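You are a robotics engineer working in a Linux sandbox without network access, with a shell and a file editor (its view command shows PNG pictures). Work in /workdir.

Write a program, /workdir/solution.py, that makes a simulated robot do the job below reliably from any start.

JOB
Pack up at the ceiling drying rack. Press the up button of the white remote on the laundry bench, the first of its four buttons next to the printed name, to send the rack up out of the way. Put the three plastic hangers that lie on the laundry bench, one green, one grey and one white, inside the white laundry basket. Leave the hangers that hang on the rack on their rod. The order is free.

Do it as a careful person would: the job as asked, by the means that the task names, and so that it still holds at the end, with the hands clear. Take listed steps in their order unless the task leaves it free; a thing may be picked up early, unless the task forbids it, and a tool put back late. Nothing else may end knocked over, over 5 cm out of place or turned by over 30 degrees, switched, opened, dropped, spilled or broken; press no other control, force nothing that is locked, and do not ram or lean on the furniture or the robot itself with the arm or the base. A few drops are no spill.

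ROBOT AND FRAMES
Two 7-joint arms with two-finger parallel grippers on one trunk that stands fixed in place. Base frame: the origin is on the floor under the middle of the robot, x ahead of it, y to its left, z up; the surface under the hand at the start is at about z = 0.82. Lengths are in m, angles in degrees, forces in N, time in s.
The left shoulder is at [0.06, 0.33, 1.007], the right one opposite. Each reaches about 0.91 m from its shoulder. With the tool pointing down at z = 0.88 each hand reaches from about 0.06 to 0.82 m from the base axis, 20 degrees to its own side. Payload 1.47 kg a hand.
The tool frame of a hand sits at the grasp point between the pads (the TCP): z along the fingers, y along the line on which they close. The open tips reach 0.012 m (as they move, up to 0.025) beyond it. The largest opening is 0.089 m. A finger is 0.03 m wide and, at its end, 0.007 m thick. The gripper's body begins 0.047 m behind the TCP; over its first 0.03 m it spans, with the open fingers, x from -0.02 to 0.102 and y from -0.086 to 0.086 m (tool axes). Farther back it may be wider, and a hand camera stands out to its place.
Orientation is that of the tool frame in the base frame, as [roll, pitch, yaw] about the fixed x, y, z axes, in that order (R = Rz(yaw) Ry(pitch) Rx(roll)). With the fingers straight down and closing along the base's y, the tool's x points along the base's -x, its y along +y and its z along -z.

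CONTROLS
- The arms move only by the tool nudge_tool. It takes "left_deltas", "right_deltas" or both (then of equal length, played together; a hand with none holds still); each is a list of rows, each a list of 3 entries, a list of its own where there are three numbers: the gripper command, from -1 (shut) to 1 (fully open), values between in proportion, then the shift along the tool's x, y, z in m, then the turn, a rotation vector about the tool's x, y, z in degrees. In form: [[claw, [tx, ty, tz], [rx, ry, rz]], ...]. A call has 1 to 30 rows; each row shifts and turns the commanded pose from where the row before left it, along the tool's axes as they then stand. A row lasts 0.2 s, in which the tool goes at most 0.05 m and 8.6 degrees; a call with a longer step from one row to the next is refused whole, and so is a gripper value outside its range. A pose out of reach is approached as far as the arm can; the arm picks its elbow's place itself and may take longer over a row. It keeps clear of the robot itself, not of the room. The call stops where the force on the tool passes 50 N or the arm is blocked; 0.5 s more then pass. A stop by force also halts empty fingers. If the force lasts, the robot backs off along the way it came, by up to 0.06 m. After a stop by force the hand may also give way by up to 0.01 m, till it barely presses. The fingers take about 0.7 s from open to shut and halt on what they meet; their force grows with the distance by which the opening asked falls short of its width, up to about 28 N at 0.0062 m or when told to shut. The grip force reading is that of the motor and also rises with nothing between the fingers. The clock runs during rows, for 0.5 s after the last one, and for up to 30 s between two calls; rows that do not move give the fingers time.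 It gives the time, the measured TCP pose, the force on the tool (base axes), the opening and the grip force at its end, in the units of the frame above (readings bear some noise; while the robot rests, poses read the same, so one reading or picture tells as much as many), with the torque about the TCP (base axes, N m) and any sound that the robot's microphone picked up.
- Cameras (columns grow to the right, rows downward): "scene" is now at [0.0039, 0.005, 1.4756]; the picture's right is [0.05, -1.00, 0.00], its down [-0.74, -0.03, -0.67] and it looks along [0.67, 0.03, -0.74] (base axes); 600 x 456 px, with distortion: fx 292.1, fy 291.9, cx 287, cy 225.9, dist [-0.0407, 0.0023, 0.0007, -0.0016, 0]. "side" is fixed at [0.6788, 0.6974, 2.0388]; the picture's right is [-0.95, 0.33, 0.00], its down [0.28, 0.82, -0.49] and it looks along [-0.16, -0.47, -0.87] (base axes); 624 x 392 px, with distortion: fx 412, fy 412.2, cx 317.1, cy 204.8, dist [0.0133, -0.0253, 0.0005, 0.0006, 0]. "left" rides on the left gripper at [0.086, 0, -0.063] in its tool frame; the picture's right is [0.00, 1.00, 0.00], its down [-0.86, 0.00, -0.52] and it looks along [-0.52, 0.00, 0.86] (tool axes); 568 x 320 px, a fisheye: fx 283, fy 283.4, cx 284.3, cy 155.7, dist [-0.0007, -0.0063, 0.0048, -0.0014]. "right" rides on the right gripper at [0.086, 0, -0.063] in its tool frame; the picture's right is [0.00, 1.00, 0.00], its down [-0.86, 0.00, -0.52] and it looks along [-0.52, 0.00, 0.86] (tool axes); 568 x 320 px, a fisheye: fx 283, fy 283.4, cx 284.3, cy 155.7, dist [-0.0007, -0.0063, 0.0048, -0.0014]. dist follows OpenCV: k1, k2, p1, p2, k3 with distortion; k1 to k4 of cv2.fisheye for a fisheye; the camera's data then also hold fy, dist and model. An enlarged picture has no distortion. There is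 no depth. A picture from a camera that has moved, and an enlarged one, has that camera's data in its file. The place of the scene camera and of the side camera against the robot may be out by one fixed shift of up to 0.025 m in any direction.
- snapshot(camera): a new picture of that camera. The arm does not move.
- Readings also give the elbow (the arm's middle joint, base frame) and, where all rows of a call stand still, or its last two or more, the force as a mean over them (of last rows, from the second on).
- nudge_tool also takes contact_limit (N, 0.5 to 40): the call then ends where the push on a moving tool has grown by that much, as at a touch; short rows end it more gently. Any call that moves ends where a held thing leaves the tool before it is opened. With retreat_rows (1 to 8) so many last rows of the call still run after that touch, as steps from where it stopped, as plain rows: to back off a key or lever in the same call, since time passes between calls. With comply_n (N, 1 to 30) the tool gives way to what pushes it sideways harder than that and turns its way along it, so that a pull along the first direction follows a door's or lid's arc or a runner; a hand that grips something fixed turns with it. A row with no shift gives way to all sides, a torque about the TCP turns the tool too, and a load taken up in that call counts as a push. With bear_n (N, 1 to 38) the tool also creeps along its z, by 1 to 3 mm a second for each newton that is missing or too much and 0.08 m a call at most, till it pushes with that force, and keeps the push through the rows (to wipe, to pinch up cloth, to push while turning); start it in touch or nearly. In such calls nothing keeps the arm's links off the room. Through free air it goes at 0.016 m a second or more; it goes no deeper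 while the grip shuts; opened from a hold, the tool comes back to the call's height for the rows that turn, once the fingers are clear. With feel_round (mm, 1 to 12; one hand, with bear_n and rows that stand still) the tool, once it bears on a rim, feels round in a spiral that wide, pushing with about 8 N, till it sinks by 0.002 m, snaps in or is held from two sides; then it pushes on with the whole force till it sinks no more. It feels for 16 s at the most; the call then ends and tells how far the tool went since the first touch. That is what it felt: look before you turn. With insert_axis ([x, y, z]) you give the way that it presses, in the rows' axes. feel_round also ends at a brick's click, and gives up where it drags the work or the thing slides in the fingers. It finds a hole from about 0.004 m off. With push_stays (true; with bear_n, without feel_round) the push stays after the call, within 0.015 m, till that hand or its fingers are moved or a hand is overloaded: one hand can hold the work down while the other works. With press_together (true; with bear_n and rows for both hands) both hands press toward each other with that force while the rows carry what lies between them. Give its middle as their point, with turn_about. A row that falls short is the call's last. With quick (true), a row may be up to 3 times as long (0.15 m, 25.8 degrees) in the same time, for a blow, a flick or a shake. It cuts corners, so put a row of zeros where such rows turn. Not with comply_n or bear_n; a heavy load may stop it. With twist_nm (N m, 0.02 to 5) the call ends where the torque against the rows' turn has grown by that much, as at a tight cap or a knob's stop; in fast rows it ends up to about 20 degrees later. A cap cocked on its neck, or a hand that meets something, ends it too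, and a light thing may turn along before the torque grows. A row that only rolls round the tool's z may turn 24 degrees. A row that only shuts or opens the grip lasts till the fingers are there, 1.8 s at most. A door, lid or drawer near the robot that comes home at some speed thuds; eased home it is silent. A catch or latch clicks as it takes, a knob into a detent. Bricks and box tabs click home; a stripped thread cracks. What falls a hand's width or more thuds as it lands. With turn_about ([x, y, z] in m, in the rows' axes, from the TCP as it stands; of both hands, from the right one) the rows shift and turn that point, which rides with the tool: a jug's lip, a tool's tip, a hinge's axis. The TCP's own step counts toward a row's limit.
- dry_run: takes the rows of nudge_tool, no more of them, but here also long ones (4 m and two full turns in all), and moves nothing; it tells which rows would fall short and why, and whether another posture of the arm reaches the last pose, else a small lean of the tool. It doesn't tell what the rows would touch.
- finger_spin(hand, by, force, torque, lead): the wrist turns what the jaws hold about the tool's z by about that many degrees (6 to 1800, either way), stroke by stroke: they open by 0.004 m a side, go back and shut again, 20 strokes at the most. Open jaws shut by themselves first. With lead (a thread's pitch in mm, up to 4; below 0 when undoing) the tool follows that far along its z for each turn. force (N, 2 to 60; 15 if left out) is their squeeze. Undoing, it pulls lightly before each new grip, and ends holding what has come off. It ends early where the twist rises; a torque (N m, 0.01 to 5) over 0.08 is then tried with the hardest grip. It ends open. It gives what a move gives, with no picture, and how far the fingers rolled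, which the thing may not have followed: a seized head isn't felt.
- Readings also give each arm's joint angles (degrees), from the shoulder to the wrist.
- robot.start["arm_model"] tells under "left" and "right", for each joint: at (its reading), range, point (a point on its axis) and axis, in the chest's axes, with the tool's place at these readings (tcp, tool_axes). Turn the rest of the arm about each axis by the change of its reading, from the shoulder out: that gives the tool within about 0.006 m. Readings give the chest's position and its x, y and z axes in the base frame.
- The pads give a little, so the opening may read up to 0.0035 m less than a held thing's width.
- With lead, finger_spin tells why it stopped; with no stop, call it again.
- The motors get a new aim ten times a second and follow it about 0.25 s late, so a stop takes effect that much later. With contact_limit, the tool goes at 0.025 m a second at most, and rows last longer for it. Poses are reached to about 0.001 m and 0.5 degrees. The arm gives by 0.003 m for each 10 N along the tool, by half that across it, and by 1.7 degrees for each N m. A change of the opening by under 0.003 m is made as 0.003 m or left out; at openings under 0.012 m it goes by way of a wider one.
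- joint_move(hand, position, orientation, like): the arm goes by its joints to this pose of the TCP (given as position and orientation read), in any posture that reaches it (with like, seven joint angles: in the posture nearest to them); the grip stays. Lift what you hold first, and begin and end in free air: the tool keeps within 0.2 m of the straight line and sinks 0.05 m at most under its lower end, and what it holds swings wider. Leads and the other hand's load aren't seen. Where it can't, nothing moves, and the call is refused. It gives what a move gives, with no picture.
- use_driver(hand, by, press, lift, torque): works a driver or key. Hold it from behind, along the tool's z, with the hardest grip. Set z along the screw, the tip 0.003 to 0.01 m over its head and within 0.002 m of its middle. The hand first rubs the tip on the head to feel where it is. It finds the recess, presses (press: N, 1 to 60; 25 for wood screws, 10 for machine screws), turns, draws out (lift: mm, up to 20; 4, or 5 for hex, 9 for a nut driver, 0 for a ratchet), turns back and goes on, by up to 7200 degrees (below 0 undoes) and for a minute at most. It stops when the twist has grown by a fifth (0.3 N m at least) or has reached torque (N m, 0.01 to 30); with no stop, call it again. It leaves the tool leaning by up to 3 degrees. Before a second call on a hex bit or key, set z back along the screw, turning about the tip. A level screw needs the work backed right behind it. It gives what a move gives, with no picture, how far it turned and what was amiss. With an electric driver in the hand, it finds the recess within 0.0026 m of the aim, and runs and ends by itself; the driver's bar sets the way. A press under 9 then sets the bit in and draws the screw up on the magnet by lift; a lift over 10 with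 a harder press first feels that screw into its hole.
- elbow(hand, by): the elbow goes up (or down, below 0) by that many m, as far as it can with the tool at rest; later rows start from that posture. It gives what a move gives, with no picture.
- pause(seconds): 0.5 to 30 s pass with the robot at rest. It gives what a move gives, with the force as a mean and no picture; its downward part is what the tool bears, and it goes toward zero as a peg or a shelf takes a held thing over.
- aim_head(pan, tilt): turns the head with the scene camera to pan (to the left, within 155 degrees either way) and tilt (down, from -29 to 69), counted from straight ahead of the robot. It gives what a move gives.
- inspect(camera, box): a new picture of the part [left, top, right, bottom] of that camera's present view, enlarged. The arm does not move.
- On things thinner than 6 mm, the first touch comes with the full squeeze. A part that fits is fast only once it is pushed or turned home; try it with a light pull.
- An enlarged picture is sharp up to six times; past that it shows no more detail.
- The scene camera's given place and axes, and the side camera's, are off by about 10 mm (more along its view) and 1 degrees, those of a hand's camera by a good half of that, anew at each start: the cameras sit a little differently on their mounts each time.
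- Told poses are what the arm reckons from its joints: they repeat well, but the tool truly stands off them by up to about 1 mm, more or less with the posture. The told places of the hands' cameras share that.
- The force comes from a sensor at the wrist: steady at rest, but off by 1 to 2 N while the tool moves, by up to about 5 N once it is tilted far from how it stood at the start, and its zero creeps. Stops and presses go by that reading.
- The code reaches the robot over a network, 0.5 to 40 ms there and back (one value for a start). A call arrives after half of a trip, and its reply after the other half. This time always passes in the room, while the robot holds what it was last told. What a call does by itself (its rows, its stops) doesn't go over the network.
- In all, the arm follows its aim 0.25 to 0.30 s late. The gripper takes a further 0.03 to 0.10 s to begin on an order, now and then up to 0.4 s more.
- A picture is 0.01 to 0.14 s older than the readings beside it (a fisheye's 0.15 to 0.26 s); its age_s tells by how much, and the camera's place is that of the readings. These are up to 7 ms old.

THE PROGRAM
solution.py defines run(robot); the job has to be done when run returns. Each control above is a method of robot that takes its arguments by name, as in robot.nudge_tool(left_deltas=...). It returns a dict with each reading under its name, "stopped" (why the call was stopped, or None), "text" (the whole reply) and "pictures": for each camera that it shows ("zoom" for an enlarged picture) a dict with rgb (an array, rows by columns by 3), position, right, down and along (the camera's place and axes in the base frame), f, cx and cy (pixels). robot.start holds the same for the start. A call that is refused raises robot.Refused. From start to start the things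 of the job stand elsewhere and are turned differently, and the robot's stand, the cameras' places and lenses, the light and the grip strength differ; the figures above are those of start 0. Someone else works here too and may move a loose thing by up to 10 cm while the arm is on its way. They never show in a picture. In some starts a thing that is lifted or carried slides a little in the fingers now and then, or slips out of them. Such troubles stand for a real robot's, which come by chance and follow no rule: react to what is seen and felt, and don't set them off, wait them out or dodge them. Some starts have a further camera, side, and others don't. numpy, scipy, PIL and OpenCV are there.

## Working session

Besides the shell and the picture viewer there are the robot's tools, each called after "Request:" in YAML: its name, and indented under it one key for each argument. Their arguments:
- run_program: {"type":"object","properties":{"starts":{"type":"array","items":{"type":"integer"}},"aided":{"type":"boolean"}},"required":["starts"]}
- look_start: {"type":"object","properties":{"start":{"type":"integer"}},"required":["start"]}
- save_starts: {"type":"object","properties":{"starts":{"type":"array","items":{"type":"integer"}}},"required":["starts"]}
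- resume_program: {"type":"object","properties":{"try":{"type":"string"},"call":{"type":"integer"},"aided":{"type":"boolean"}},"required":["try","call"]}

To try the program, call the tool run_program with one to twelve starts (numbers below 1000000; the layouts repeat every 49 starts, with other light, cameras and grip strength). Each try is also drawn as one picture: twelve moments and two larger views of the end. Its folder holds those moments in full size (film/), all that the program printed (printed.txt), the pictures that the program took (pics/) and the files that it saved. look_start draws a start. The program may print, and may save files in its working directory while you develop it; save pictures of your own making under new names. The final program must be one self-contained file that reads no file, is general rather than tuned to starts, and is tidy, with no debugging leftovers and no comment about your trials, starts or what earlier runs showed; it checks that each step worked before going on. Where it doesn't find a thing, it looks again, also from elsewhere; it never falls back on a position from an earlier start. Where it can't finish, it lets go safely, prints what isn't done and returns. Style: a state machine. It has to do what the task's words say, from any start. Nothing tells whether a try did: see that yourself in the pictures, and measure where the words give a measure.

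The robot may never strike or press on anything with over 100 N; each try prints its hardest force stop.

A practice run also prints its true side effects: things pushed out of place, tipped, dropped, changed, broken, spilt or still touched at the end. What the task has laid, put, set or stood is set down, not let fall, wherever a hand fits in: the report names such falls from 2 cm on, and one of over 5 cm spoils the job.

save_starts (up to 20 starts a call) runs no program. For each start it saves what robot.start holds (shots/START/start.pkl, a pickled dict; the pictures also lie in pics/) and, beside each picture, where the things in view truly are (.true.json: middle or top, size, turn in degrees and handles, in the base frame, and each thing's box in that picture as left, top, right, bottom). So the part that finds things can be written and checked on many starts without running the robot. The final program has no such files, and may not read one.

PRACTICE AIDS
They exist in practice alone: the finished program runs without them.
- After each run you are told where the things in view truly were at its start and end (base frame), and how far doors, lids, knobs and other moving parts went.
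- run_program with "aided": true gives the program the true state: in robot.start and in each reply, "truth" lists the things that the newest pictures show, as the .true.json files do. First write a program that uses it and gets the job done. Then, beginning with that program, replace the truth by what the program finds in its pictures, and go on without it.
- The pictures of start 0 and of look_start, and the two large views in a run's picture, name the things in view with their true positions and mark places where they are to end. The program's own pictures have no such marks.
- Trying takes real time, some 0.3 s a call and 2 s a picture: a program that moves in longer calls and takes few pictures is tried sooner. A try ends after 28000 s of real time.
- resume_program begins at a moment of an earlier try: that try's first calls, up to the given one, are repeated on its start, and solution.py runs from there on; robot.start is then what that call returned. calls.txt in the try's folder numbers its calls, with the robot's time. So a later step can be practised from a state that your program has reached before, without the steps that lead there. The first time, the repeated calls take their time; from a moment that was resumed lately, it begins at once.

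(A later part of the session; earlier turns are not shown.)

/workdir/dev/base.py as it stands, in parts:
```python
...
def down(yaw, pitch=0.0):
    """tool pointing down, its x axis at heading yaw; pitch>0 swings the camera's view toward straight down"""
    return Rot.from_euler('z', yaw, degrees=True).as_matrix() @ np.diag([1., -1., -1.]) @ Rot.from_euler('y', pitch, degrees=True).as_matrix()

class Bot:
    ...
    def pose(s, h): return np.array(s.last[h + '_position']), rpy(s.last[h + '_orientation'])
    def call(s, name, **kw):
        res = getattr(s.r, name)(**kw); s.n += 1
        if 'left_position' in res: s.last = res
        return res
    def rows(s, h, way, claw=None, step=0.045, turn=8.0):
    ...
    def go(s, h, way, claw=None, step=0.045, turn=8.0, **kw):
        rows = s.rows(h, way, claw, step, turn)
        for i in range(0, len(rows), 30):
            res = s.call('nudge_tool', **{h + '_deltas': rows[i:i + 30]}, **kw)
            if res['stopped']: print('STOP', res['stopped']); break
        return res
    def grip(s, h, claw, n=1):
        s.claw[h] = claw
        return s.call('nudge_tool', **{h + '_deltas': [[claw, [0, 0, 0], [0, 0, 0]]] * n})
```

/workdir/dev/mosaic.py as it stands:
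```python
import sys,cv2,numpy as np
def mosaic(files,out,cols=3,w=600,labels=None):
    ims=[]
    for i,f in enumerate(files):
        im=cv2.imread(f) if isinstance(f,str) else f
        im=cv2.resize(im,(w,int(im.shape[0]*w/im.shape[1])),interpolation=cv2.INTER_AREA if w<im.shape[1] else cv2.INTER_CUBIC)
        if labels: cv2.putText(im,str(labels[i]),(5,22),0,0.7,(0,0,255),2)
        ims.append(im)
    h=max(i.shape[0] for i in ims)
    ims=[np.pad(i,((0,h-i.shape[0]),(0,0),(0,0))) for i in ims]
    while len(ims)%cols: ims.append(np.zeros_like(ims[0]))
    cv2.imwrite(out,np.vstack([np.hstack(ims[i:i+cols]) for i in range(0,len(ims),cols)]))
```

View /workdir/dev/m1.png

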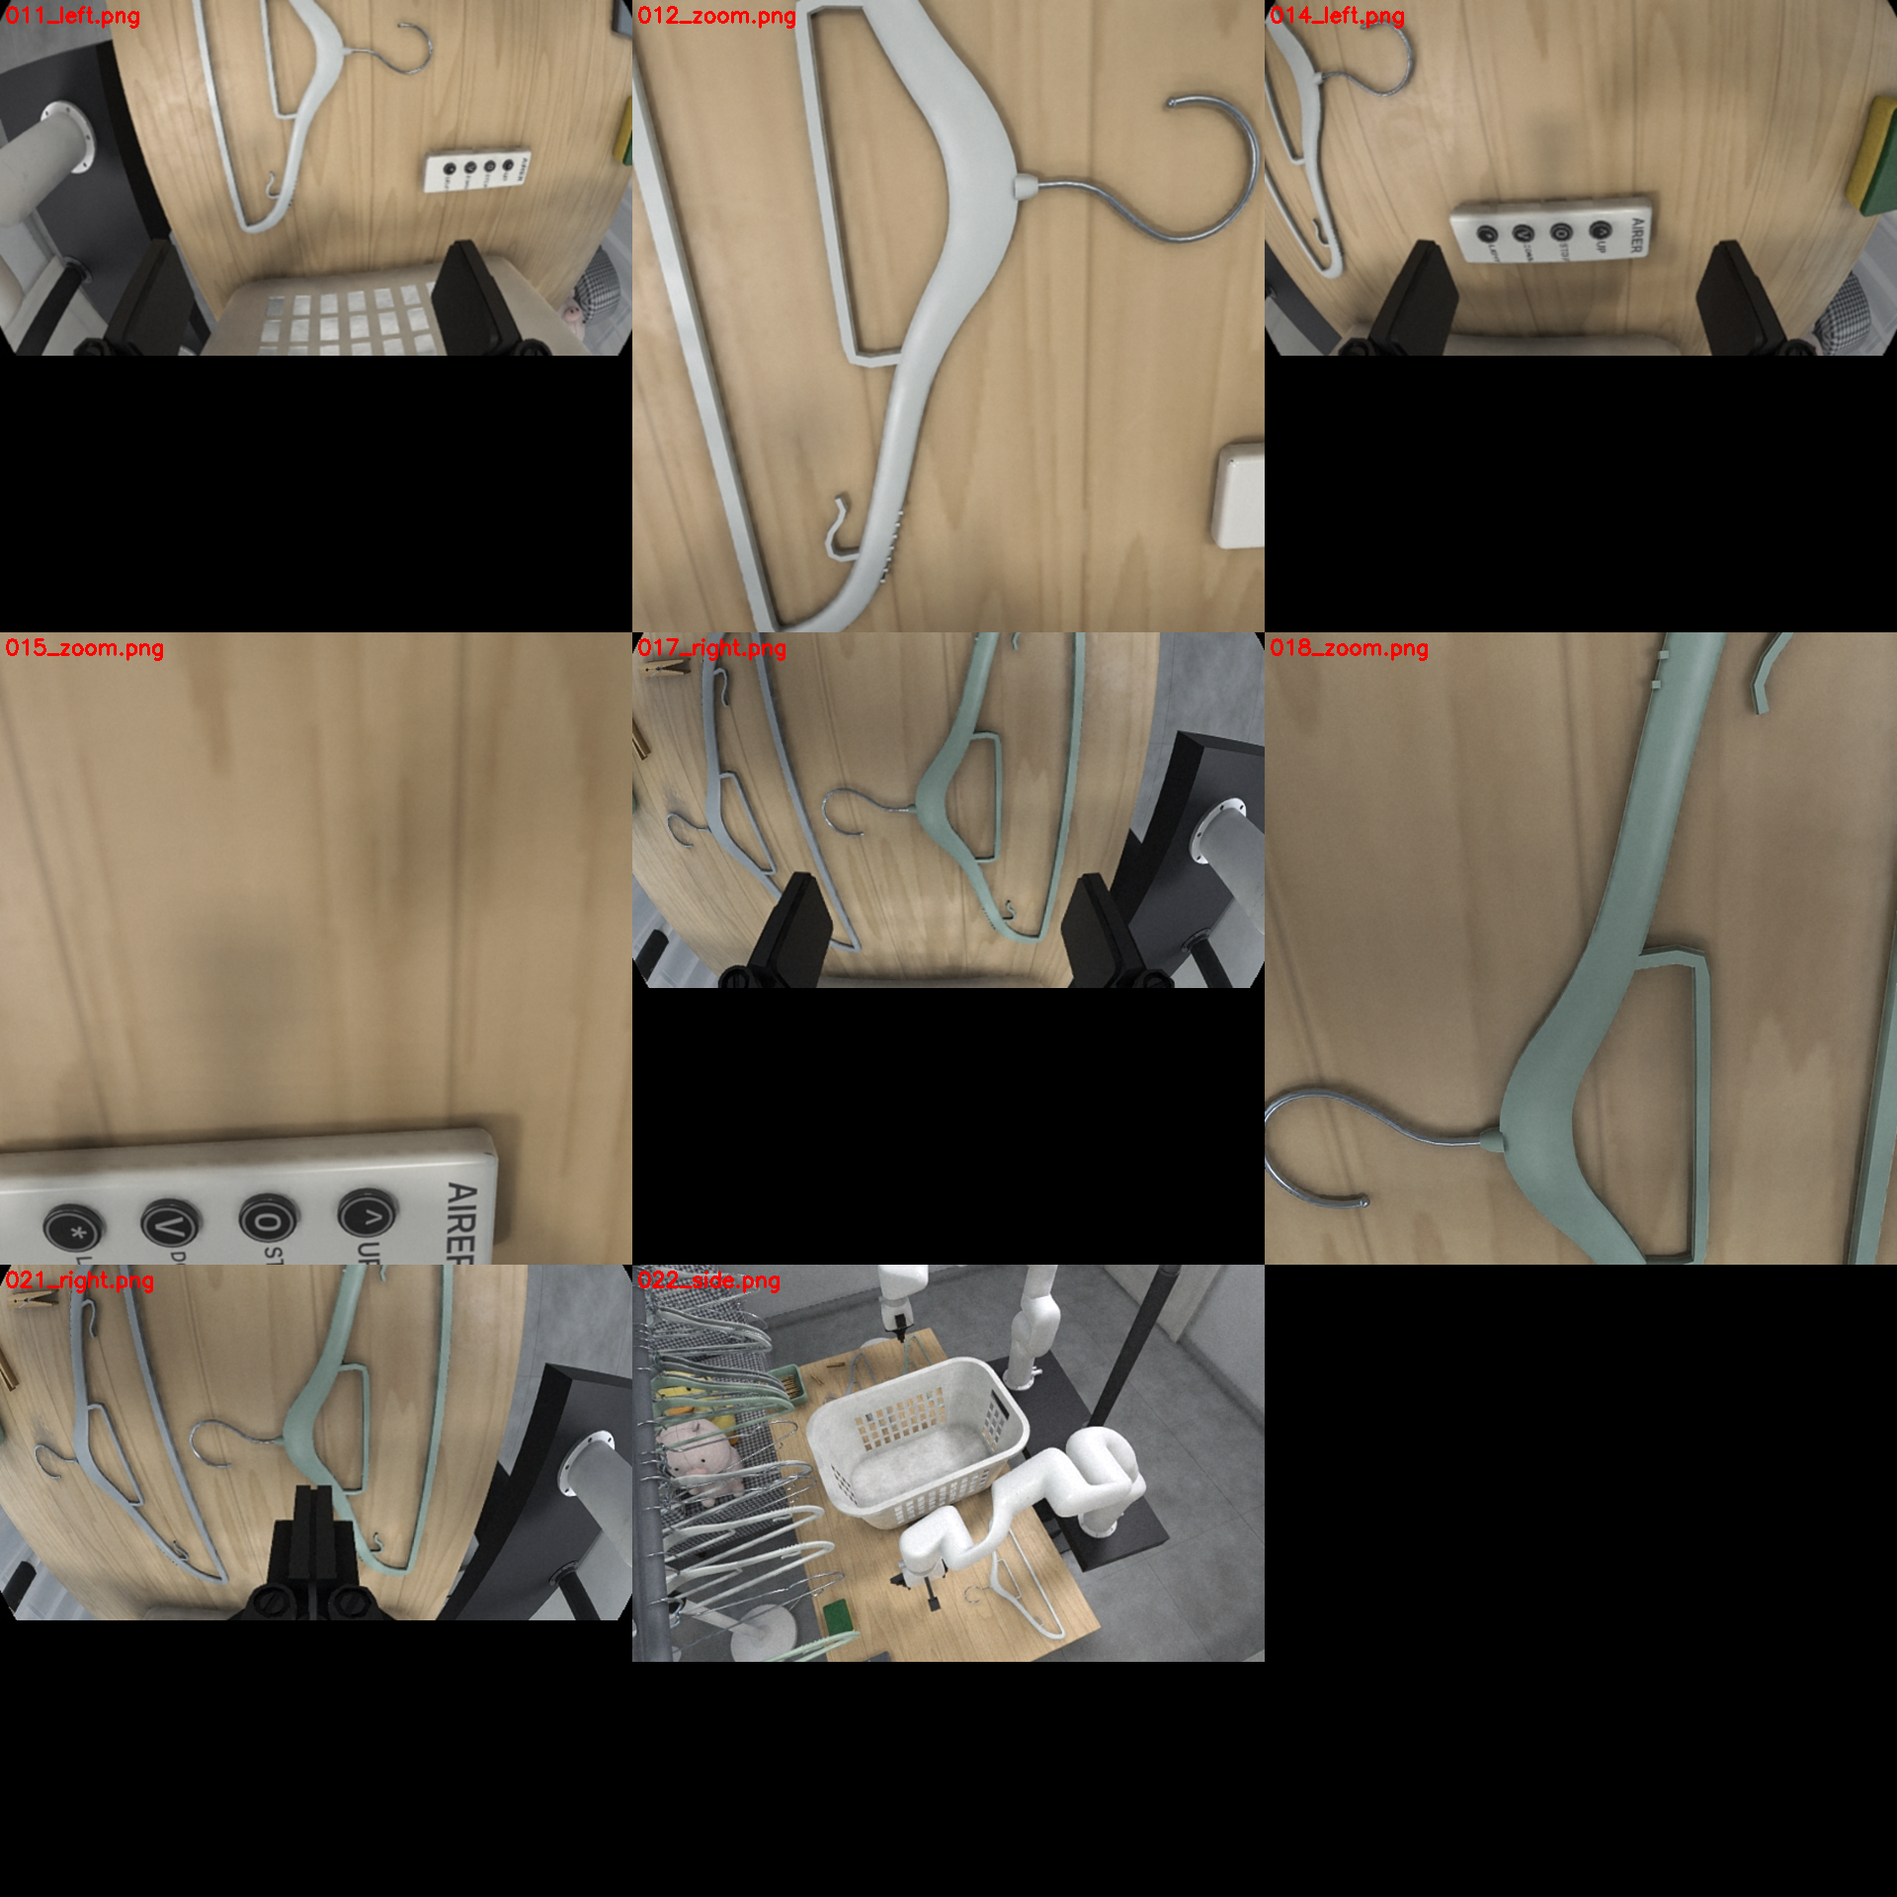

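```bash
cd /workdir; cat > dev/cam.py <<'E'
import numpy as np, cv2, json
def project(pic, P):
    d = np.asarray(P, float) - np.asarray(pic['position'])
    x, y, z = d @ np.asarray(pic['right']), d @ np.asarray(pic['down']), d @ np.asarray(pic['along'])
    k = pic.get('dist'); model = pic.get('model')
    if model == 'fisheye':
        r = np.hypot(x, y) + 1e-12; t = np.arctan2(r, z); t2 = t * t
        s = t * (1 + t2 * (k[0] + t2 * (k[1] + t2 * (k[2] + t2 * k[3])))) / r
        a, b, ok = x * s, y * s, t < 1.15
    else:
        zz = np.maximum(z, 1e-6); a, b = x / zz, y / zz; r2 = a * a + b * b; ok = (z > 0) & (r2 < 2.6)
        if k is not None:
            s = 1 + r2 * (k[0] + r2 * (k[1] + r2 * k[4]))
            a, b = a * s + 2 * k[2] * a * b + k[3] * (r2 + 2 * a * a), b * s + k[2] * (r2 + 2 * b * b) + 2 * k[3] * a * b
    u, v = pic['cx'] + pic['f'] * a, pic['cy'] + pic.get('fy', pic['f']) * b
    h, w = pic['rgb'].shape[:2]
    return u, v, ok & (u >= 0) & (v >= 0) & (u <= w - 1) & (v <= h - 1)
def ortho(pic, c, yaw, us, vs, z):
    a = np.radians(yaw); ex = np.array([np.cos(a), np.sin(a), 0]); ey = np.array([-np.sin(a), np.cos(a), 0])
    U, V = np.meshgrid(us, vs)
    P = np.array([c[0], c[1], z]) + U[..., None] * ex + V[..., None] * ey
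    u, v, ok = project(pic, P)
    im = cv2.remap(pic['rgb'], u.astype('f4'), v.astype('f4'), cv2.INTER_CUBIC); im[~ok] = 0
    return im
def load(path):
    p = json.load(open(path[:-4] + '.json')); p['rgb'] = cv2.imread(path)[..., ::-1].copy()
    for k in ('position', 'right', 'down', 'along'): p[k] = np.array(p[k])
    return p
E
cd dev; python3 - <<'E'
from cam import *
us=np.arange(-0.22,0.22,0.0003); vs=np.arange(0.12,-0.12,-0.0003)
out=[]
for f,c in (('017_right',[0.492,-0.424]),('012_zoom',[0.461,0.436])):
    p=load(f'../runs/006_start0/pics/{f}.png')
    im=ortho(p,c,-86,us,vs,0.825)[...,::-1].copy()
    for u in np.arange(-0.2,0.21,0.02):
        x=int((u+0.22)/0.0003); cv2.line(im,(x,0),(x,799),(0,0,255) if abs(u)<1e-6 else (255,120,0),1); cv2.putText(im,'%d'%round(u*1000),(x+2,12),0,0.45,(255,255,255),1)
    for v in np.arange(-0.1,0.11,0.02):
        y=int((0.12-v)/0.0003); cv2.line(im,(0,y),(1500,y),(0,0,255) if abs(v)<1e-6 else (255,120,0),1); cv2.putText(im,'%d'%round(v*1000),(2,y-2),0,0.45,(255,255,255),1)
    out.append(im)
cv2.imwrite('m1.png',np.vstack(out))
E
```

```text
(no output)
```

View /workdir/dev/m1.png

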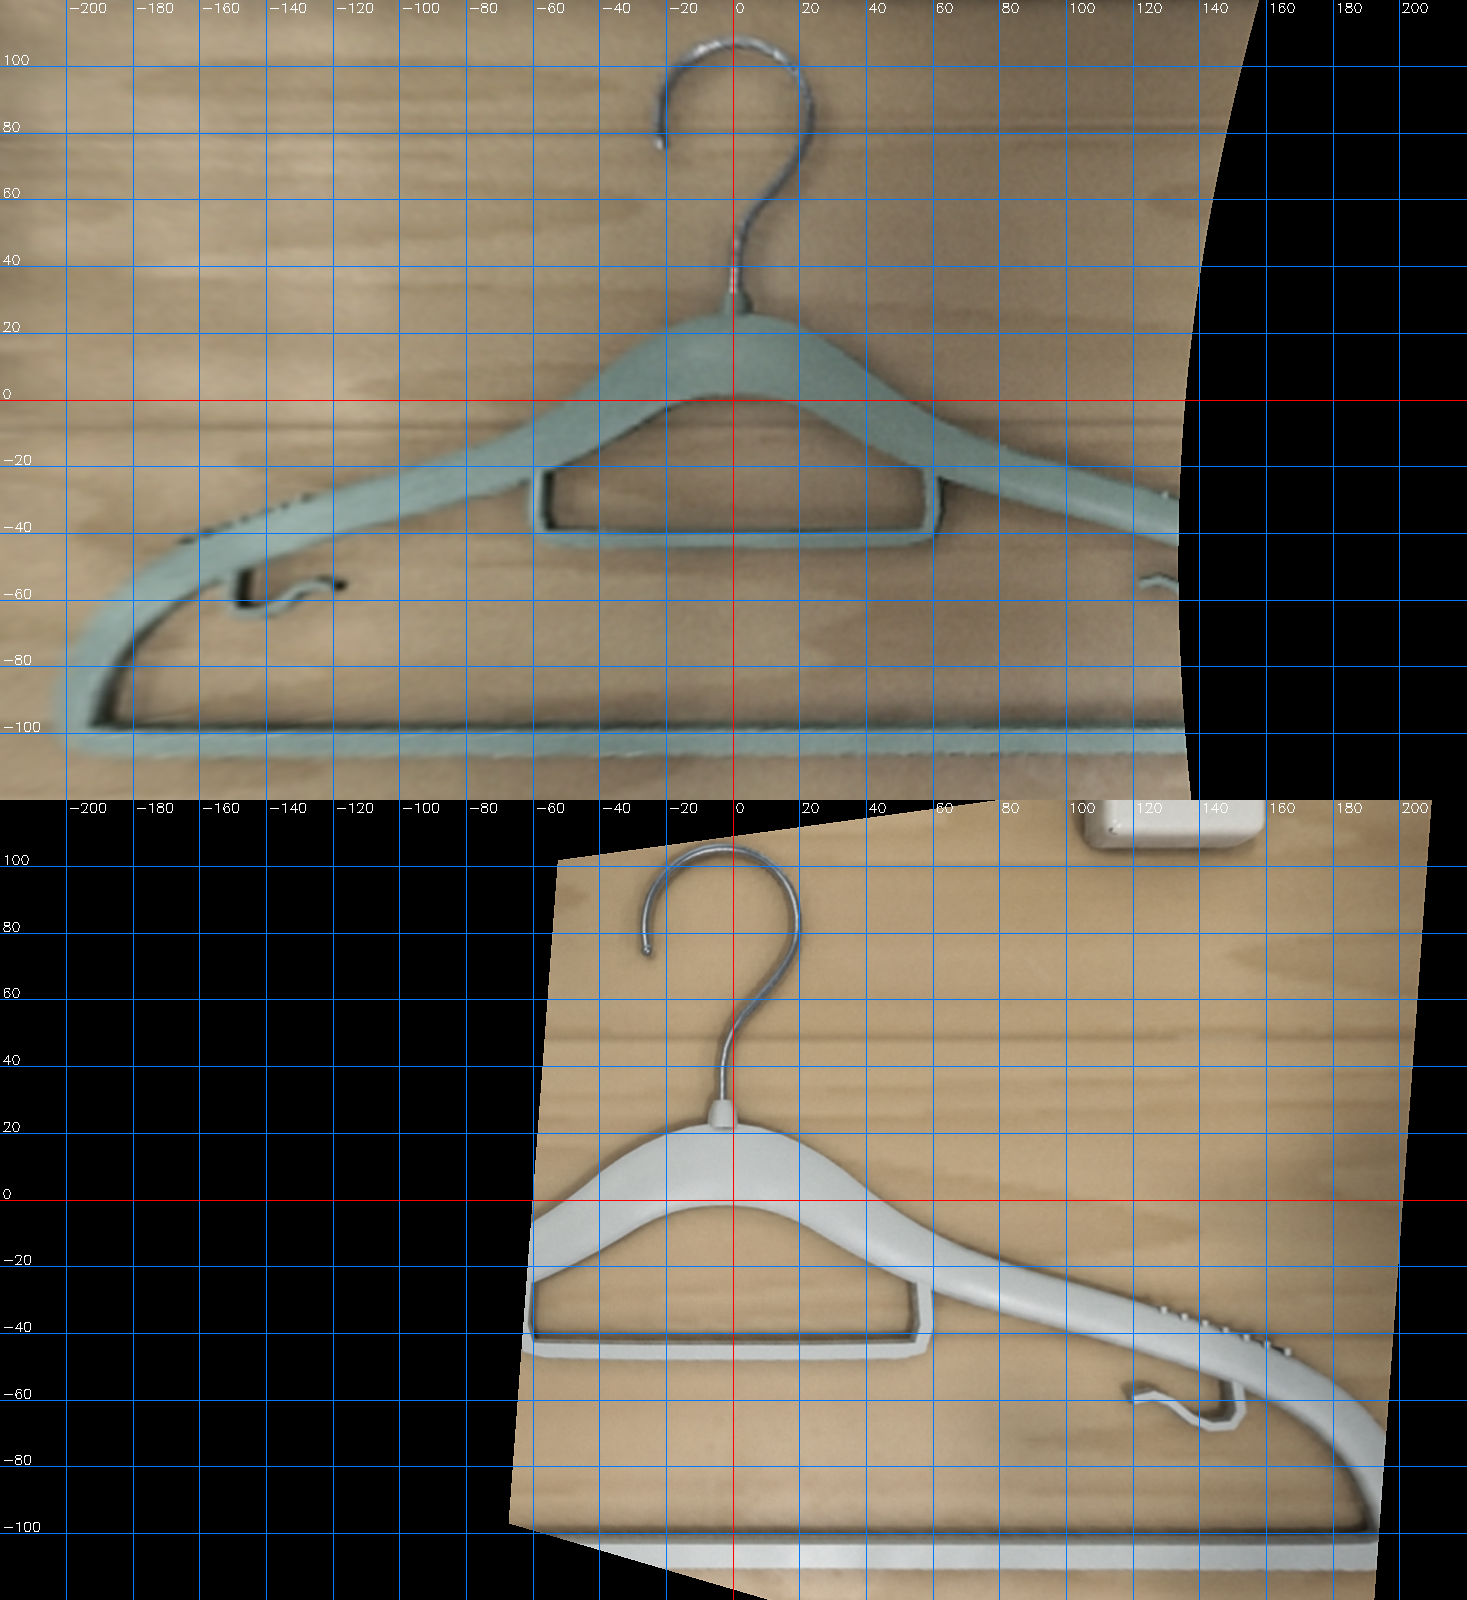

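```bash
cd /workdir; cat > dev/x2.py <<'E'
def run(robot):
    b = Bot(robot); log = []
    def keep(tag, res, h=None):
        log.append((tag, res))
        ls = [l for l in res['text'].split('\n') if not l.startswith(('chest','head', {'left':'right_','right':'left_',None:'zzz'}[h])) and 'elbow' not in l and 'allow' not in l]
        print('==', tag, ' | '.join(ls).replace('left_','').replace('right_',''))
    def snap(c, tag='snap'):
        res = b.call('snapshot', camera=c); log.append((tag, res)); return res
    L = 'left'; R = 'right'
    keep('l1', b.go(L, [([0.36, 0.25, 1.28], down(-100)), ([0.42, 0.44, 1.28], down(0)), ([0.42, 0.44, 1.25], down(90))]), L)
    keep('r1', b.go(R, [([0.36, -0.25, 1.28], down(100)), ([0.42, -0.44, 1.28], down(0)), ([0.45, -0.44, 1.25], down(-90))]), R)
    b.call('aim_head', pan=0, tilt=45); snap('scene')
    b.call('aim_head', pan=0, tilt=0); snap('scene')
    keep('l2', b.go(L, [([0.62, 0.42, 1.0], down(94)), ([0.66, 0.42, 0.87], down(94))]), L)
    for claw in (1.0, 0.3, -0.2, -0.6, -0.9, -1.0):
        b.grip(L, claw); b.go(L, [([0.66, 0.42, 0.85], down(94))])
        keep('touch %.1f' % claw, b.go(L, [([0.66, 0.42, 0.82], down(94))], step=0.003, contact_limit=4), L)
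        keep('   rest', b.grip(L, claw, 3), L)
        b.go(L, [([0.66, 0.42, 0.865], down(94))])
    keep('l3', b.go(L, [([0.676, 0.329, 0.90], down(94)), ([0.676, 0.329, 0.872], down(94))]), L)
    snap(L)
    keep('press', b.go(L, [([0.676, 0.329, 0.85], down(94))], step=0.002, contact_limit=6), L)
    keep('   rest', b.grip(L, -1, 3), L)
    keep('up', b.go(L, [([0.676, 0.329, 0.90], down(94))]), L)
    for i in range(6):
        snap('scene'); keep('pause', b.call('pause', seconds=3), L)
    print(b.call('dry_run', left_deltas=b.rows(L, [([0.9, 0.3, 1.0], down(94))])))
    pickle.dump(log, open('log.pkl', 'wb'))
E
cat dev/base.py dev/x2.py > solution.py
```

```text
(no output)
```

Request:
run_program:
  starts: [0]
  aided: true

```text
start 0: the program ran to its end; ended at 81 s after 57 calls; force stops 0; side effects: none; picture: runs/007_start0/film.png
truly, at the start (base frame, m): plastic hanger middle [0.492, -0.424, 0.823], turned -86.0 degrees; laundry basket middle [0.56, 0.016, 0.955], turned -174.0 degrees; plastic hanger middle [0.721, -0.398, 0.823], turned -86.0 degrees; plastic hanger middle [0.461, 0.436, 0.823], turned -86.0 degrees
truly, at the end (base frame, m): rack up button middle [0.676, 0.329, 0.836], slid to -0.0 (shut 0.0, open 0.002); plastic hanger middle [0.492, -0.424, 0.823], turned -86.0 degrees; laundry basket middle [0.56, 0.016, 0.955], turned -174.0 degrees; plastic hanger middle [0.721, -0.398, 0.823], turned -86.0 degrees; plastic hanger middle [0.461, 0.436, 0.823], turned -86.0 degrees; rack stop button middle [0.651, 0.327, 0.836], slid to -0.0 (shut 0.0, open 0.002); drying rack remote middle [0.642, 0.318, 0.827], turned -86.0 degrees; rack down button middle [0.626, 0.325, 0.836], slid to -0.0 (shut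 0.0, open 0.002); rack light button middle [0.601, 0.324, 0.836], slid to -0.0 (shut 0.0, open 0.002); sponge middle [0.918, 0.388, 0.836]; fan swing button middle [0.861, 0.542, 0.836], slid to -0.0 (shut 0.0, open 0.002); fan remote middle [0.878, 0.536, 0.827], turned -86.0 degrees
truly, parts that move: fan swing button slides from 0 (shut) to 2 (open) mm: -0 at the start, -0 to -0 on the way, -0 at the end; rack up button slides from 0 (shut) to 2 (open) mm: -0 at the start, -0 to 1.2 on the way, -0 at the end; rack stop button slides from 0 (shut) to 2 (open) mm: -0 at the start, -0 to -0 on the way, -0 at the end; rack down button slides from 0 (shut) to 2 (open) mm: -0 at the start, -0 to -0 on the way, -0 at the end; rack light button slides from 0 (shut) to 2 (open) mm: -0 at the start, -0 to -0 on the way, -0 at the end
finger_gap: 0.0 | gripper_force: 22.9 | joint angles: [3.9, 31.8, -5.2, 84.8, 3.2, 63.4, 92.3]
{'stopped': None, 'text': 'left hand would fall short: row 3, 4, 5, 6 (row 3: the arm is stretched; short by 0.031 m and 0.0 degrees; no clear posture reaches the last pose from here)', 'left hand would fall short': 'row 3, 4, 5, 6 (row 3: the arm is stretched; short by 0.031 m and 0.0 degrees; no clear posture reaches the last pose from here)', 'truth': [{'name': 'rack up button', 'centre': [0.676, 0.329, 0.836], 'handles': [[0.676, 0.329, 0.837]], 'moves': 'slides', 'axis': [0.0, 0.0, -1.0], 'now': -0.0, 'shut_open': [0.0, 0.002]}, {'name': 'plastic hanger', 'centre': [0.492, -0.424, 0.823], 'size': [0.409, 0.006, 0.215], 'yaw': -86.0, 'tilt': 90, 'foot_top_z': [0.82, 0.826]}, {'name': 'laundry basket', 'centre': [0.56, 0.016, 0.955], 'size': [0.58, 0.39, 0.27], 'yaw': -174.0, 'tilt': 0, 'foot_top_z': [0.82, 1.09], 'handles': [[0.838, 0.047, 1.075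], [0.281, -0.016, 1.075]]}, {'name': 'plastic hanger', 'centre': [0.721, -0.398, 0.823], 'size': [0.409, 0.006, 0.215], 'yaw': -86.0, 'tilt': 90, 'foot_top_z': [0.82, 0.826]}, {'name': 'plastic hanger', 'centre': [0.461, 0.436, 0.823], 'size': [0.409, 0.006, 0.215], 'yaw': -86.0, 'tilt': 90, 'foot_top_z': [0.82, 0.826]}, {'name': 'rack stop button', 'centre': [0.651, 0.327, 0.836], 'handles': [[0.651, 0.327, 0.837]], 'moves': 'slides', 'axis': [0.0, 0.0, -1.0], 'now': -0.0, 'shut_open': [0.0, 0.002]}, {'name': 'drying rack remote', 'centre': [0.642, 0.318, 0.827], 'size': [0.046, 0.135, 0.015], 'yaw': -86.0, 'tilt': 0, 'foot_top_z': [0.82, 0.835]}, {'name': 'rack down button', 'centre': [0.626, 0.325, 0.836], 'handles': [[0.626, 0.325, 0.837]], 'moves': 'slides', 'axis': [0.0, 0.0, -1.0], 'now': -0.0, 'shut_open': [0.0, 0.002]}, {'name': 'rack light button', 'centre': [0.601, 0.324, 0.836], 'handles': [[0.601, 0.324, 0.837]], 'moves': 'slides', 'axis': [0.0, 0.0, -1.0], 'now': -0.0, 'shut_open': [0.0, 0.002]}, {'name': 'sponge', 'centre': [0.918, 0.388, 0.836], 'corners': [[0.951, 0.346, 0.823], [0.945, 0.435, 0.823], [0.885, 0.431, 0.823], [0.892, 0.341, 0.849]], 'top_z': 0.852}, {'name': 'fan swing button', 'centre': [0.861, 0.542, 0.836], 'handles': [[0.861, 0.542, 0.837]], 'moves': 'slides', 'axis': [0.0, 0.0, -1.0], 'now': -0.0, 'shut_open': [0.0, 0.002]}, {'name': 'fan remote', 'centre': [0.878, 0.536, 0.827], 'size': [0.046, 0.135, 0.015], 'yaw': -86.0, 'tilt': 0, 'foot_top_z': [0.82, 0.835]}], 'pictures': {}}
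```

```bash
cd /workdir; grep "^==" runs/007_start0/printed.txt | sed 's/orientation[^|]*|//; s/wrist_torque[^|]*|//; s/joint angles[^|]*//' | cut -c1-330; cd dev; python3 - <<'E'
from mosaic import *
import glob
f=[x for x in sorted(glob.glob('../runs/007_start0/pics/*.png')) if '000_' not in x]
mosaic(f,'m1.png',3,500,[x.split('/')[-1] for x in f])
E
```

```text
== l1 time: 8.2 | position: [0.4193, 0.4397, 1.2493] |  contact_force: [-0.1, 0.0, 0.1] |  finger_gap: 0.0888 | gripper_force: 0.0 | 
== r1 time: 16.5 | position: [0.4506, -0.4398, 1.2501] |  contact_force: [0.0, 0.2, 0.2] |  finger_gap: 0.0888 | gripper_force: 0.2 | 
== l2 time: 22.1 | position: [0.6612, 0.4228, 0.8705] |  contact_force: [0.3, -0.2, 0.3] |  finger_gap: 0.0888 | gripper_force: 0.0 | 
== touch 1.0 time: 25.8 | position: [0.6601, 0.4198, 0.8335] |  contact_force: [0.1, 0.1, 0.6] |  finger_gap: 0.0888 | gripper_force: 0.3 | | stopped in row 9 (left hand): the force on the tool changed by as much as was asked; the commanded pose now lies on the row's line, as far along as the tool got
==    rest time: 27.0 | position: [0.6601, 0.4198, 0.8335] |  contact_force: [0.2, 0.2, 0.4] | mean force: [0.1, -0.03, 0.47] |  finger_gap: 0.0888 | gripper_force: 0.2 | 
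== touch 0.3 time: 31.3 | position: [0.6599, 0.4197, 0.8427] |  contact_force: [0.6, 0.0, 0.6] |  finger_gap: 0.0579 | gripper_force: 0.2 | | stopped in row 5 (left hand): the force on the tool changed by as much as was asked; the commanded pose now lies on the row's line, as far along as the tool got
==    rest time: 32.5 | position: [0.6598, 0.4197, 0.8427] |  contact_force: [-0.1, -0.1, 0.4] | mean force: [0.17, -0.09, 0.43] |  finger_gap: 0.0579 | gripper_force: 0.0 | 
== touch -0.2 time: 36.4 | position: [0.6607, 0.4203, 0.8459] |  contact_force: [0.0, 0.1, 0.7] |  finger_gap: 0.036 | gripper_force: 0.1 | | stopped in row 4 (left hand): the force on the tool changed by as much as was asked; the commanded pose now lies on the row's line, as far along as the tool got
==    rest time: 37.5 | position: [0.6607, 0.4203, 0.8459] |  contact_force: [-0.1, -0.2, 0.4] | mean force: [0.06, -0.12, 0.36] |  finger_gap: 0.036 | gripper_force: 0.1 | 
== touch -0.6 time: 41.2 | position: [0.6601, 0.4199, 0.8464] |  contact_force: [0.2, -0.1, 0.3] |  finger_gap: 0.018 | gripper_force: 0.3 | | stopped in row 3 (left hand): the force on the tool changed by as much as was asked; the commanded pose now lies on the row's line, as far along as the tool got
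==    rest time: 42.4 | position: [0.6601, 0.4199, 0.8464] |  contact_force: [0.0, 0.0, 0.1] | mean force: [0.16, -0.08, 0.23] |  finger_gap: 0.018 | gripper_force: 0.0 | 
== touch -0.9 time: 46.0 | position: [0.6602, 0.4195, 0.846] |  contact_force: [0.0, -0.2, 0.4] |  finger_gap: 0.0039 | gripper_force: 0.1 | | stopped in row 3 (left hand): the force on the tool changed by as much as was asked; the commanded pose now lies on the row's line, as far along as the tool got
==    rest time: 47.2 | position: [0.6603, 0.4195, 0.8461] |  contact_force: [0.2, -0.2, -0.1] | mean force: [0.18, -0.11, 0.0] |  finger_gap: 0.0039 | gripper_force: 0.1 | 
== touch -1.0 time: 50.8 | position: [0.6599, 0.42, 0.8454] |  contact_force: [-0.1, 0.0, 0.7] |  finger_gap: 0.0 | gripper_force: 22.9 | | stopped in row 4 (left hand): the force on the tool changed by as much as was asked; the commanded pose now lies on the row's line, as far along as the tool got
==    rest time: 51.9 | position: [0.66, 0.4201, 0.8454] |  contact_force: [-0.1, 0.1, 0.3] | mean force: [-0.02, 0.06, 0.31] |  finger_gap: 0.0 | gripper_force: 23.0 | 
== l3 time: 54.4 | position: [0.6759, 0.33, 0.8721] |  contact_force: [0.0, -0.1, -0.5] |  finger_gap: 0.0 | gripper_force: 22.7 | 
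== press time: 57.0 | position: [0.6769, 0.3288, 0.8615] |  contact_force: [0.3, -0.1, 1.3] |  finger_gap: 0.0 | gripper_force: 22.2 | | heard: click | stopped in row 10 (left hand): the force on the tool changed by as much as was asked; the commanded pose now lies on the row's line, as far along as the tool got
==    rest time: 58.2 | position: [0.6769, 0.3288, 0.8617] |  contact_force: [0.3, -0.1, 1.6] | mean force: [0.21, -0.12, 1.55] |  finger_gap: 0.0 | gripper_force: 21.9 | 
== up time: 59.7 | position: [0.676, 0.33, 0.8986] |  contact_force: [0.4, -0.2, 0.1] |  finger_gap: 0.0 | gripper_force: 22.7 | 
== pause time: 63.2 | position: [0.676, 0.3299, 0.8979] |  contact_force: [0.2, 0.0, -0.2] | mean force: [0.26, -0.02, -0.13] |  finger_gap: 0.0 | gripper_force: 22.8 | 
== pause time: 66.8 | position: [0.676, 0.3299, 0.8979] |  contact_force: [0.3, -0.1, -0.2] | mean force: [0.24, -0.02, -0.13] |  finger_gap: 0.0 | gripper_force: 23.1 | 
== pause time: 70.3 | position: [0.676, 0.3299, 0.8979] |  contact_force: [0.3, 0.0, 0.1] | mean force: [0.21, -0.03, -0.1] |  finger_gap: 0.0 | gripper_force: 22.4 | 
== pause time: 73.8 | position: [0.676, 0.3299, 0.8979] |  contact_force: [0.2, -0.1, -0.2] | mean force: [0.25, 0.01, -0.08] |  finger_gap: 0.0 | gripper_force: 22.6 | 
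== pause time: 77.3 | position: [0.676, 0.3299, 0.8979] |  contact_force: [0.2, 0.0, 0.1] | mean force: [0.26, -0.01, -0.08] |  finger_gap: 0.0 | gripper_force: 23.5 | 
== pause time: 80.9 | position: [0.676, 0.3299, 0.8979] |  contact_force: [0.2, -0.1, 0.0] | mean force: [0.26, -0.02, -0.09] |  finger_gap: 0.0 | gripper_force: 22.9 | 
```

View /workdir/dev/m1.png

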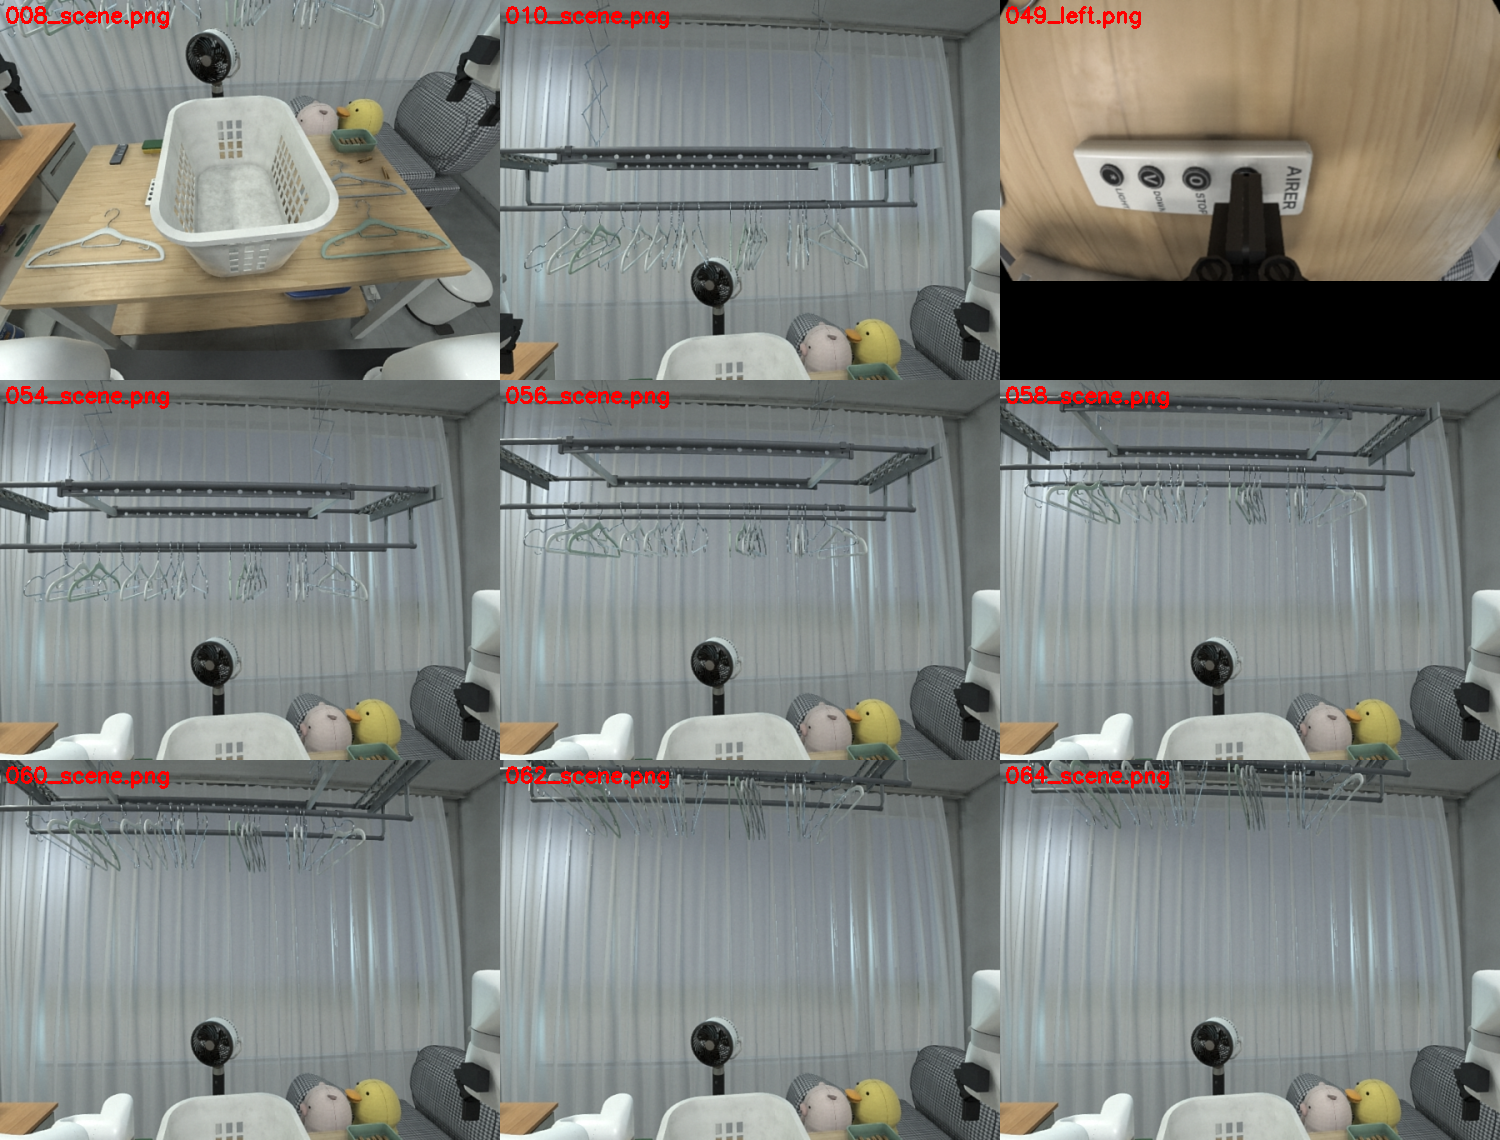

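```bash
cd /workdir; cat > dev/x3.py <<'E'
def run(robot):
    b = Bot(robot); log = []
    def keep(tag, res, h=None):
        log.append((tag, res))
        ls = [l for l in res['text'].split('\n') if not l.startswith(('chest','head', {'left':'right_','right':'left_',None:'zzz'}[h])) and 'elbow' not in l and 'allow' not in l]
        print('==', tag, ' | '.join(ls).replace('left_','').replace('right_',''))
    def snap(c, tag='snap'):
        res = b.call('snapshot', camera=c); log.append((tag, res))
        print('   T', [(t['centre'], t['yaw'], t['tilt'], t['foot_top_z']) for t in res['truth'] if 'hanger' in t['name']])
        return res
    L = 'left'; R = 'right'
    def hp(c, yaw, u, v):
        a = np.radians(yaw); return [c[0] + u*np.cos(a) - v*np.sin(a), c[1] + u*np.sin(a) + v*np.cos(a)]
    b.go(R, [([0.36, -0.25, 1.28], down(100)), ([0.42, -0.44, 1.28], down(0)), ([0.45, -0.44, 1.25], down(-90))])
    keep('l1', b.go(L, [([0.36, 0.15, 1.3], down(-130)), ([0.52, 0.016, 1.3], down(-84, 31))]), L)
    snap(L)
    keep('l1', b.go(L, [([0.42, 0.44, 1.28], down(0)), ([0.42, 0.44, 1.25], down(90))]), L)
    # green by the inner bar
    g = hp([0.492, -0.424], -86, 0, -0.045)
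    b.go(R, [(g + [0.95], down(-86)), (g + [0.856], down(-86))], claw=-0.2)
    keep('touch', b.go(R, [(g + [0.83], down(-86))], step=0.003, contact_limit=3), R)
    z = b.pose(R)[0][2]
    keep('up', b.go(R, [(g + [z + 0.0007], down(-86))]), R)
    keep('shut', b.grip(R, -1), R); keep('shut', b.grip(R, -1, 3), R)
    snap(R)
    keep('lift', b.go(R, [(g + [0.87], down(-86)), ([g[0], g[1] - 0.03, 0.95], None), ([g[0], g[1] - 0.03, 1.17], None)], step=0.03), R)
    keep('rest', b.grip(R, -1, 3), R)
    snap(R); snap('scene')
    q = hp([0.56, 0.016], 6, 0, -0.045)
    keep('over', b.go(R, [(q + [1.17], down(6))], step=0.03), R)
    snap('scene')
    keep('in', b.go(R, [(q + [0.90], down(6))], step=0.03), R)
    keep('down', b.go(R, [(q + [0.84], down(6))], step=0.004, contact_limit=3), R)
    snap('scene'); snap('side'); snap(R)
    keep('open', b.grip(R, -0.3, 2), R)
    keep('out', b.go(R, [(q + [1.0], down(6))], step=0.03), R)
    snap(R)
    keep('out', b.go(R, [(q + [1.2], down(6)), ([0.42, -0.44, 1.25], down(-86))]), R)
    # white by the shoulder
    g = hp([0.461, 0.436], -86, 0.105, -0.030); yaw = 94 - 17
    b.go(L, [(g + [0.95], down(yaw)), (g + [0.856], down(yaw))], claw=-0.1)
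    keep('touch', b.go(L, [(g + [0.83], down(yaw))], step=0.003, contact_limit=3), L)
    z = b.pose(L)[0][2]
    keep('up', b.go(L, [(g + [z + 0.0007], down(yaw))]), L)
    keep('shut', b.grip(L, -1), L); keep('shut', b.grip(L, -1, 3), L)
    snap(L)
    keep('lift', b.go(L, [(g + [0.87], None), ([g[0], g[1] + 0.03, 0.95], None), ([g[0], g[1] + 0.03, 1.17], None)], step=0.03), L)
    keep('rest', b.grip(L, -1, 3), L)
    snap(L); snap('scene')
    q = hp([0.56, 0.016], 186, 0.105, -0.030); yaw = 6 - 17
    keep('over', b.go(L, [(q + [1.17], down(yaw))], step=0.03), L)
    keep('in', b.go(L, [(q + [0.90], down(yaw))], step=0.03), L)
    keep('down', b.go(L, [(q + [0.84], down(yaw))], step=0.004, contact_limit=3), L)
    snap('scene'); snap('side'); snap(L)
    keep('open', b.grip(L, -0.1, 2), L)
    keep('out', b.go(L, [(q + [1.0], down(yaw))], step=0.03), L)
    snap(L)
    keep('out', b.go(L, [(q + [1.2], down(yaw)), ([0.42, 0.44, 1.25], down(86))]), L)
    snap('scene')
    pickle.dump(log, open('log.pkl', 'wb'))
E
cat dev/base.py dev/x3.py > solution.py
```

```text
(no output)
```

Request:
run_program:
  starts: [0]
  aided: true

```text
start 0: the program ran to its end; ended at 71 s after 47 calls; force stops 0; side effects: none; picture: runs/008_start0/film.png
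truly, at the start (base frame, m): plastic hanger middle [0.492, -0.424, 0.823], turned -86.0 degrees; laundry basket middle [0.56, 0.016, 0.955], turned -174.0 degrees; plastic hanger middle [0.721, -0.398, 0.823], turned -86.0 degrees; plastic hanger middle [0.461, 0.436, 0.823], turned -86.0 degrees
truly, at the end (base frame, m): rack up button middle [0.676, 0.329, 0.836], slid to -0.0 (shut 0.0, open 0.002); plastic hanger middle [0.559, 0.0, 0.827], turned 6.0 degrees; laundry basket middle [0.56, 0.01, 0.955], turned -174.0 degrees; plastic hanger middle [0.721, -0.398, 0.823], turned -86.0 degrees; plastic hanger middle [0.557, 0.012, 0.834], turned -176.0 degrees
truly, parts that move: peg jaw turns from 0 (shut) to 16 (open) degrees: -0 at the start, -0 to -0 on the way, -0 at the end; peg jaw turns from 0 (shut) to 16 (open) degrees: -0 at the start, -0 to -0 on the way, -0 at the end; rack down button slides from 0 (shut) to 2 (open) mm: -0 at the start, -0 to -0 on the way, -0 at the end; rack stop button slides from 0 (shut) to 2 (open) mm: -0 at the start, -0 to -0 on the way, -0 at the end; rack light button slides from 0 (shut) to 2 (open) mm: -0 at the start, -0 to -0 on the way, -0 at the end; rack up button slides from 0 (shut) to 2 (open) mm: -0 at the start, -0 to -0 on the way, -0 at the end
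0, 5.8, 15.4, 76.7, -0.7, 96.7, 28.1]
== in time: 61.5 | position: [0.4479, 0.0372, 0.8986] | orientation: [-178.7, 0.7, -13.0] | contact_force: [0.2, -0.1, -0.4] | wrist_torque: [0.02, 0.07, 0.01] | finger_gap: 0.0141 | gripper_force: 27.5 | joint angles: [22.2, 8.6, 15.7, 118.4, -4.0, 54.6, 27.2]
STOP stopped in row 10 (left hand): the force on the tool changed by as much as was asked; the commanded pose now lies on the row's line, as far along as the tool got
== down time: 63.9 | position: [0.4511, 0.0361, 0.8691] | orientation: [-179.8, 0.3, -12.0] | contact_force: [0.2, -0.3, -0.6] | wrist_torque: [0.02, 0.06, 0.0] | finger_gap: 0.0141 | gripper_force: 27.6 | joint angles: [22.0, 11.2, 15.5, 120.6, -4.0, 49.0, 27.9] | stopped in row 10 (left hand): the force on the tool changed by as much as was asked; the commanded pose now lies on the row's line, as far along as the tool got
   T [([0.559, 0.0, 0.827], 6.0, 90, [0.824, 0.83]), ([0.721, -0.398, 0.823], -86.0, 90, [0.82, 0.826]), ([0.556, 0.012, 0.837], -177.0, 93, [0.817, 0.858])]
   T [([0.559, 0.0, 0.827], 6.0, 90, [0.824, 0.83]), ([0.721, -0.398, 0.823], -86.0, 90, [0.82, 0.826]), ([0.556, 0.012, 0.837], -177.0, 93, [0.817, 0.858])]
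   T [([0.559, 0.0, 0.827], 6.0, 90, [0.824, 0.83]), ([0.721, -0.398, 0.823], -86.0, 90, [0.82, 0.826]), ([0.556, 0.012, 0.837], -177.0, 93, [0.817, 0.858])]
== open time: 65.1 | position: [0.4506, 0.0362, 0.8698] | orientation: [-179.2, -0.1, -12.0] | contact_force: [0.2, -0.3, -0.1] | mean force: [0.14, -0.1, -0.32] | wrist_torque: [0.04, 0.02, 0.0] | finger_gap: 0.0405 | gripper_force: 0.1 | joint angles: [22.4, 11.0, 15.4, 120.7, -4.9, 49.0, 28.7]
== out time: 66.7 | position: [0.4526, 0.0356, 1.0] | orientation: [-180.0, 0.1, -11.0] | contact_force: [-0.1, 0.1, -0.3] | wrist_torque: [-0.02, 0.0, 0.0] | finger_gap: 0.0405 | gripper_force: 0.1 | joint angles: [21.5, 3.1, 15.8, 108.0, -0.9, 69.2, 26.5]
   T [([0.559, 0.0, 0.827], 6.0, 90, [0.824, 0.83]), ([0.721, -0.398, 0.823], -86.0, 90, [0.82, 0.826]), ([0.557, 0.012, 0.834], -176.0, 86, [0.824, 0.843])]
== out time: 70.9 | position: [0.4202, 0.4405, 1.2485] | orientation: [-179.9, 0.3, 86.1] | contact_force: [0.1, 0.1, 0.0] | wrist_torque: [-0.02, 0.0, 0.0] | finger_gap: 0.0405 | gripper_force: 0.1 | joint angles: [-5.9, -9.0, -9.5, 78.7, -1.3, 110.4, 70.4]
   T [([0.559, 0.0, 0.827], 6.0, 90, [0.824, 0.83]), ([0.721, -0.398, 0.823], -86.0, 90, [0.82, 0.826]), ([0.557, 0.012, 0.834], -176.0, 86, [0.824, 0.843])]
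```

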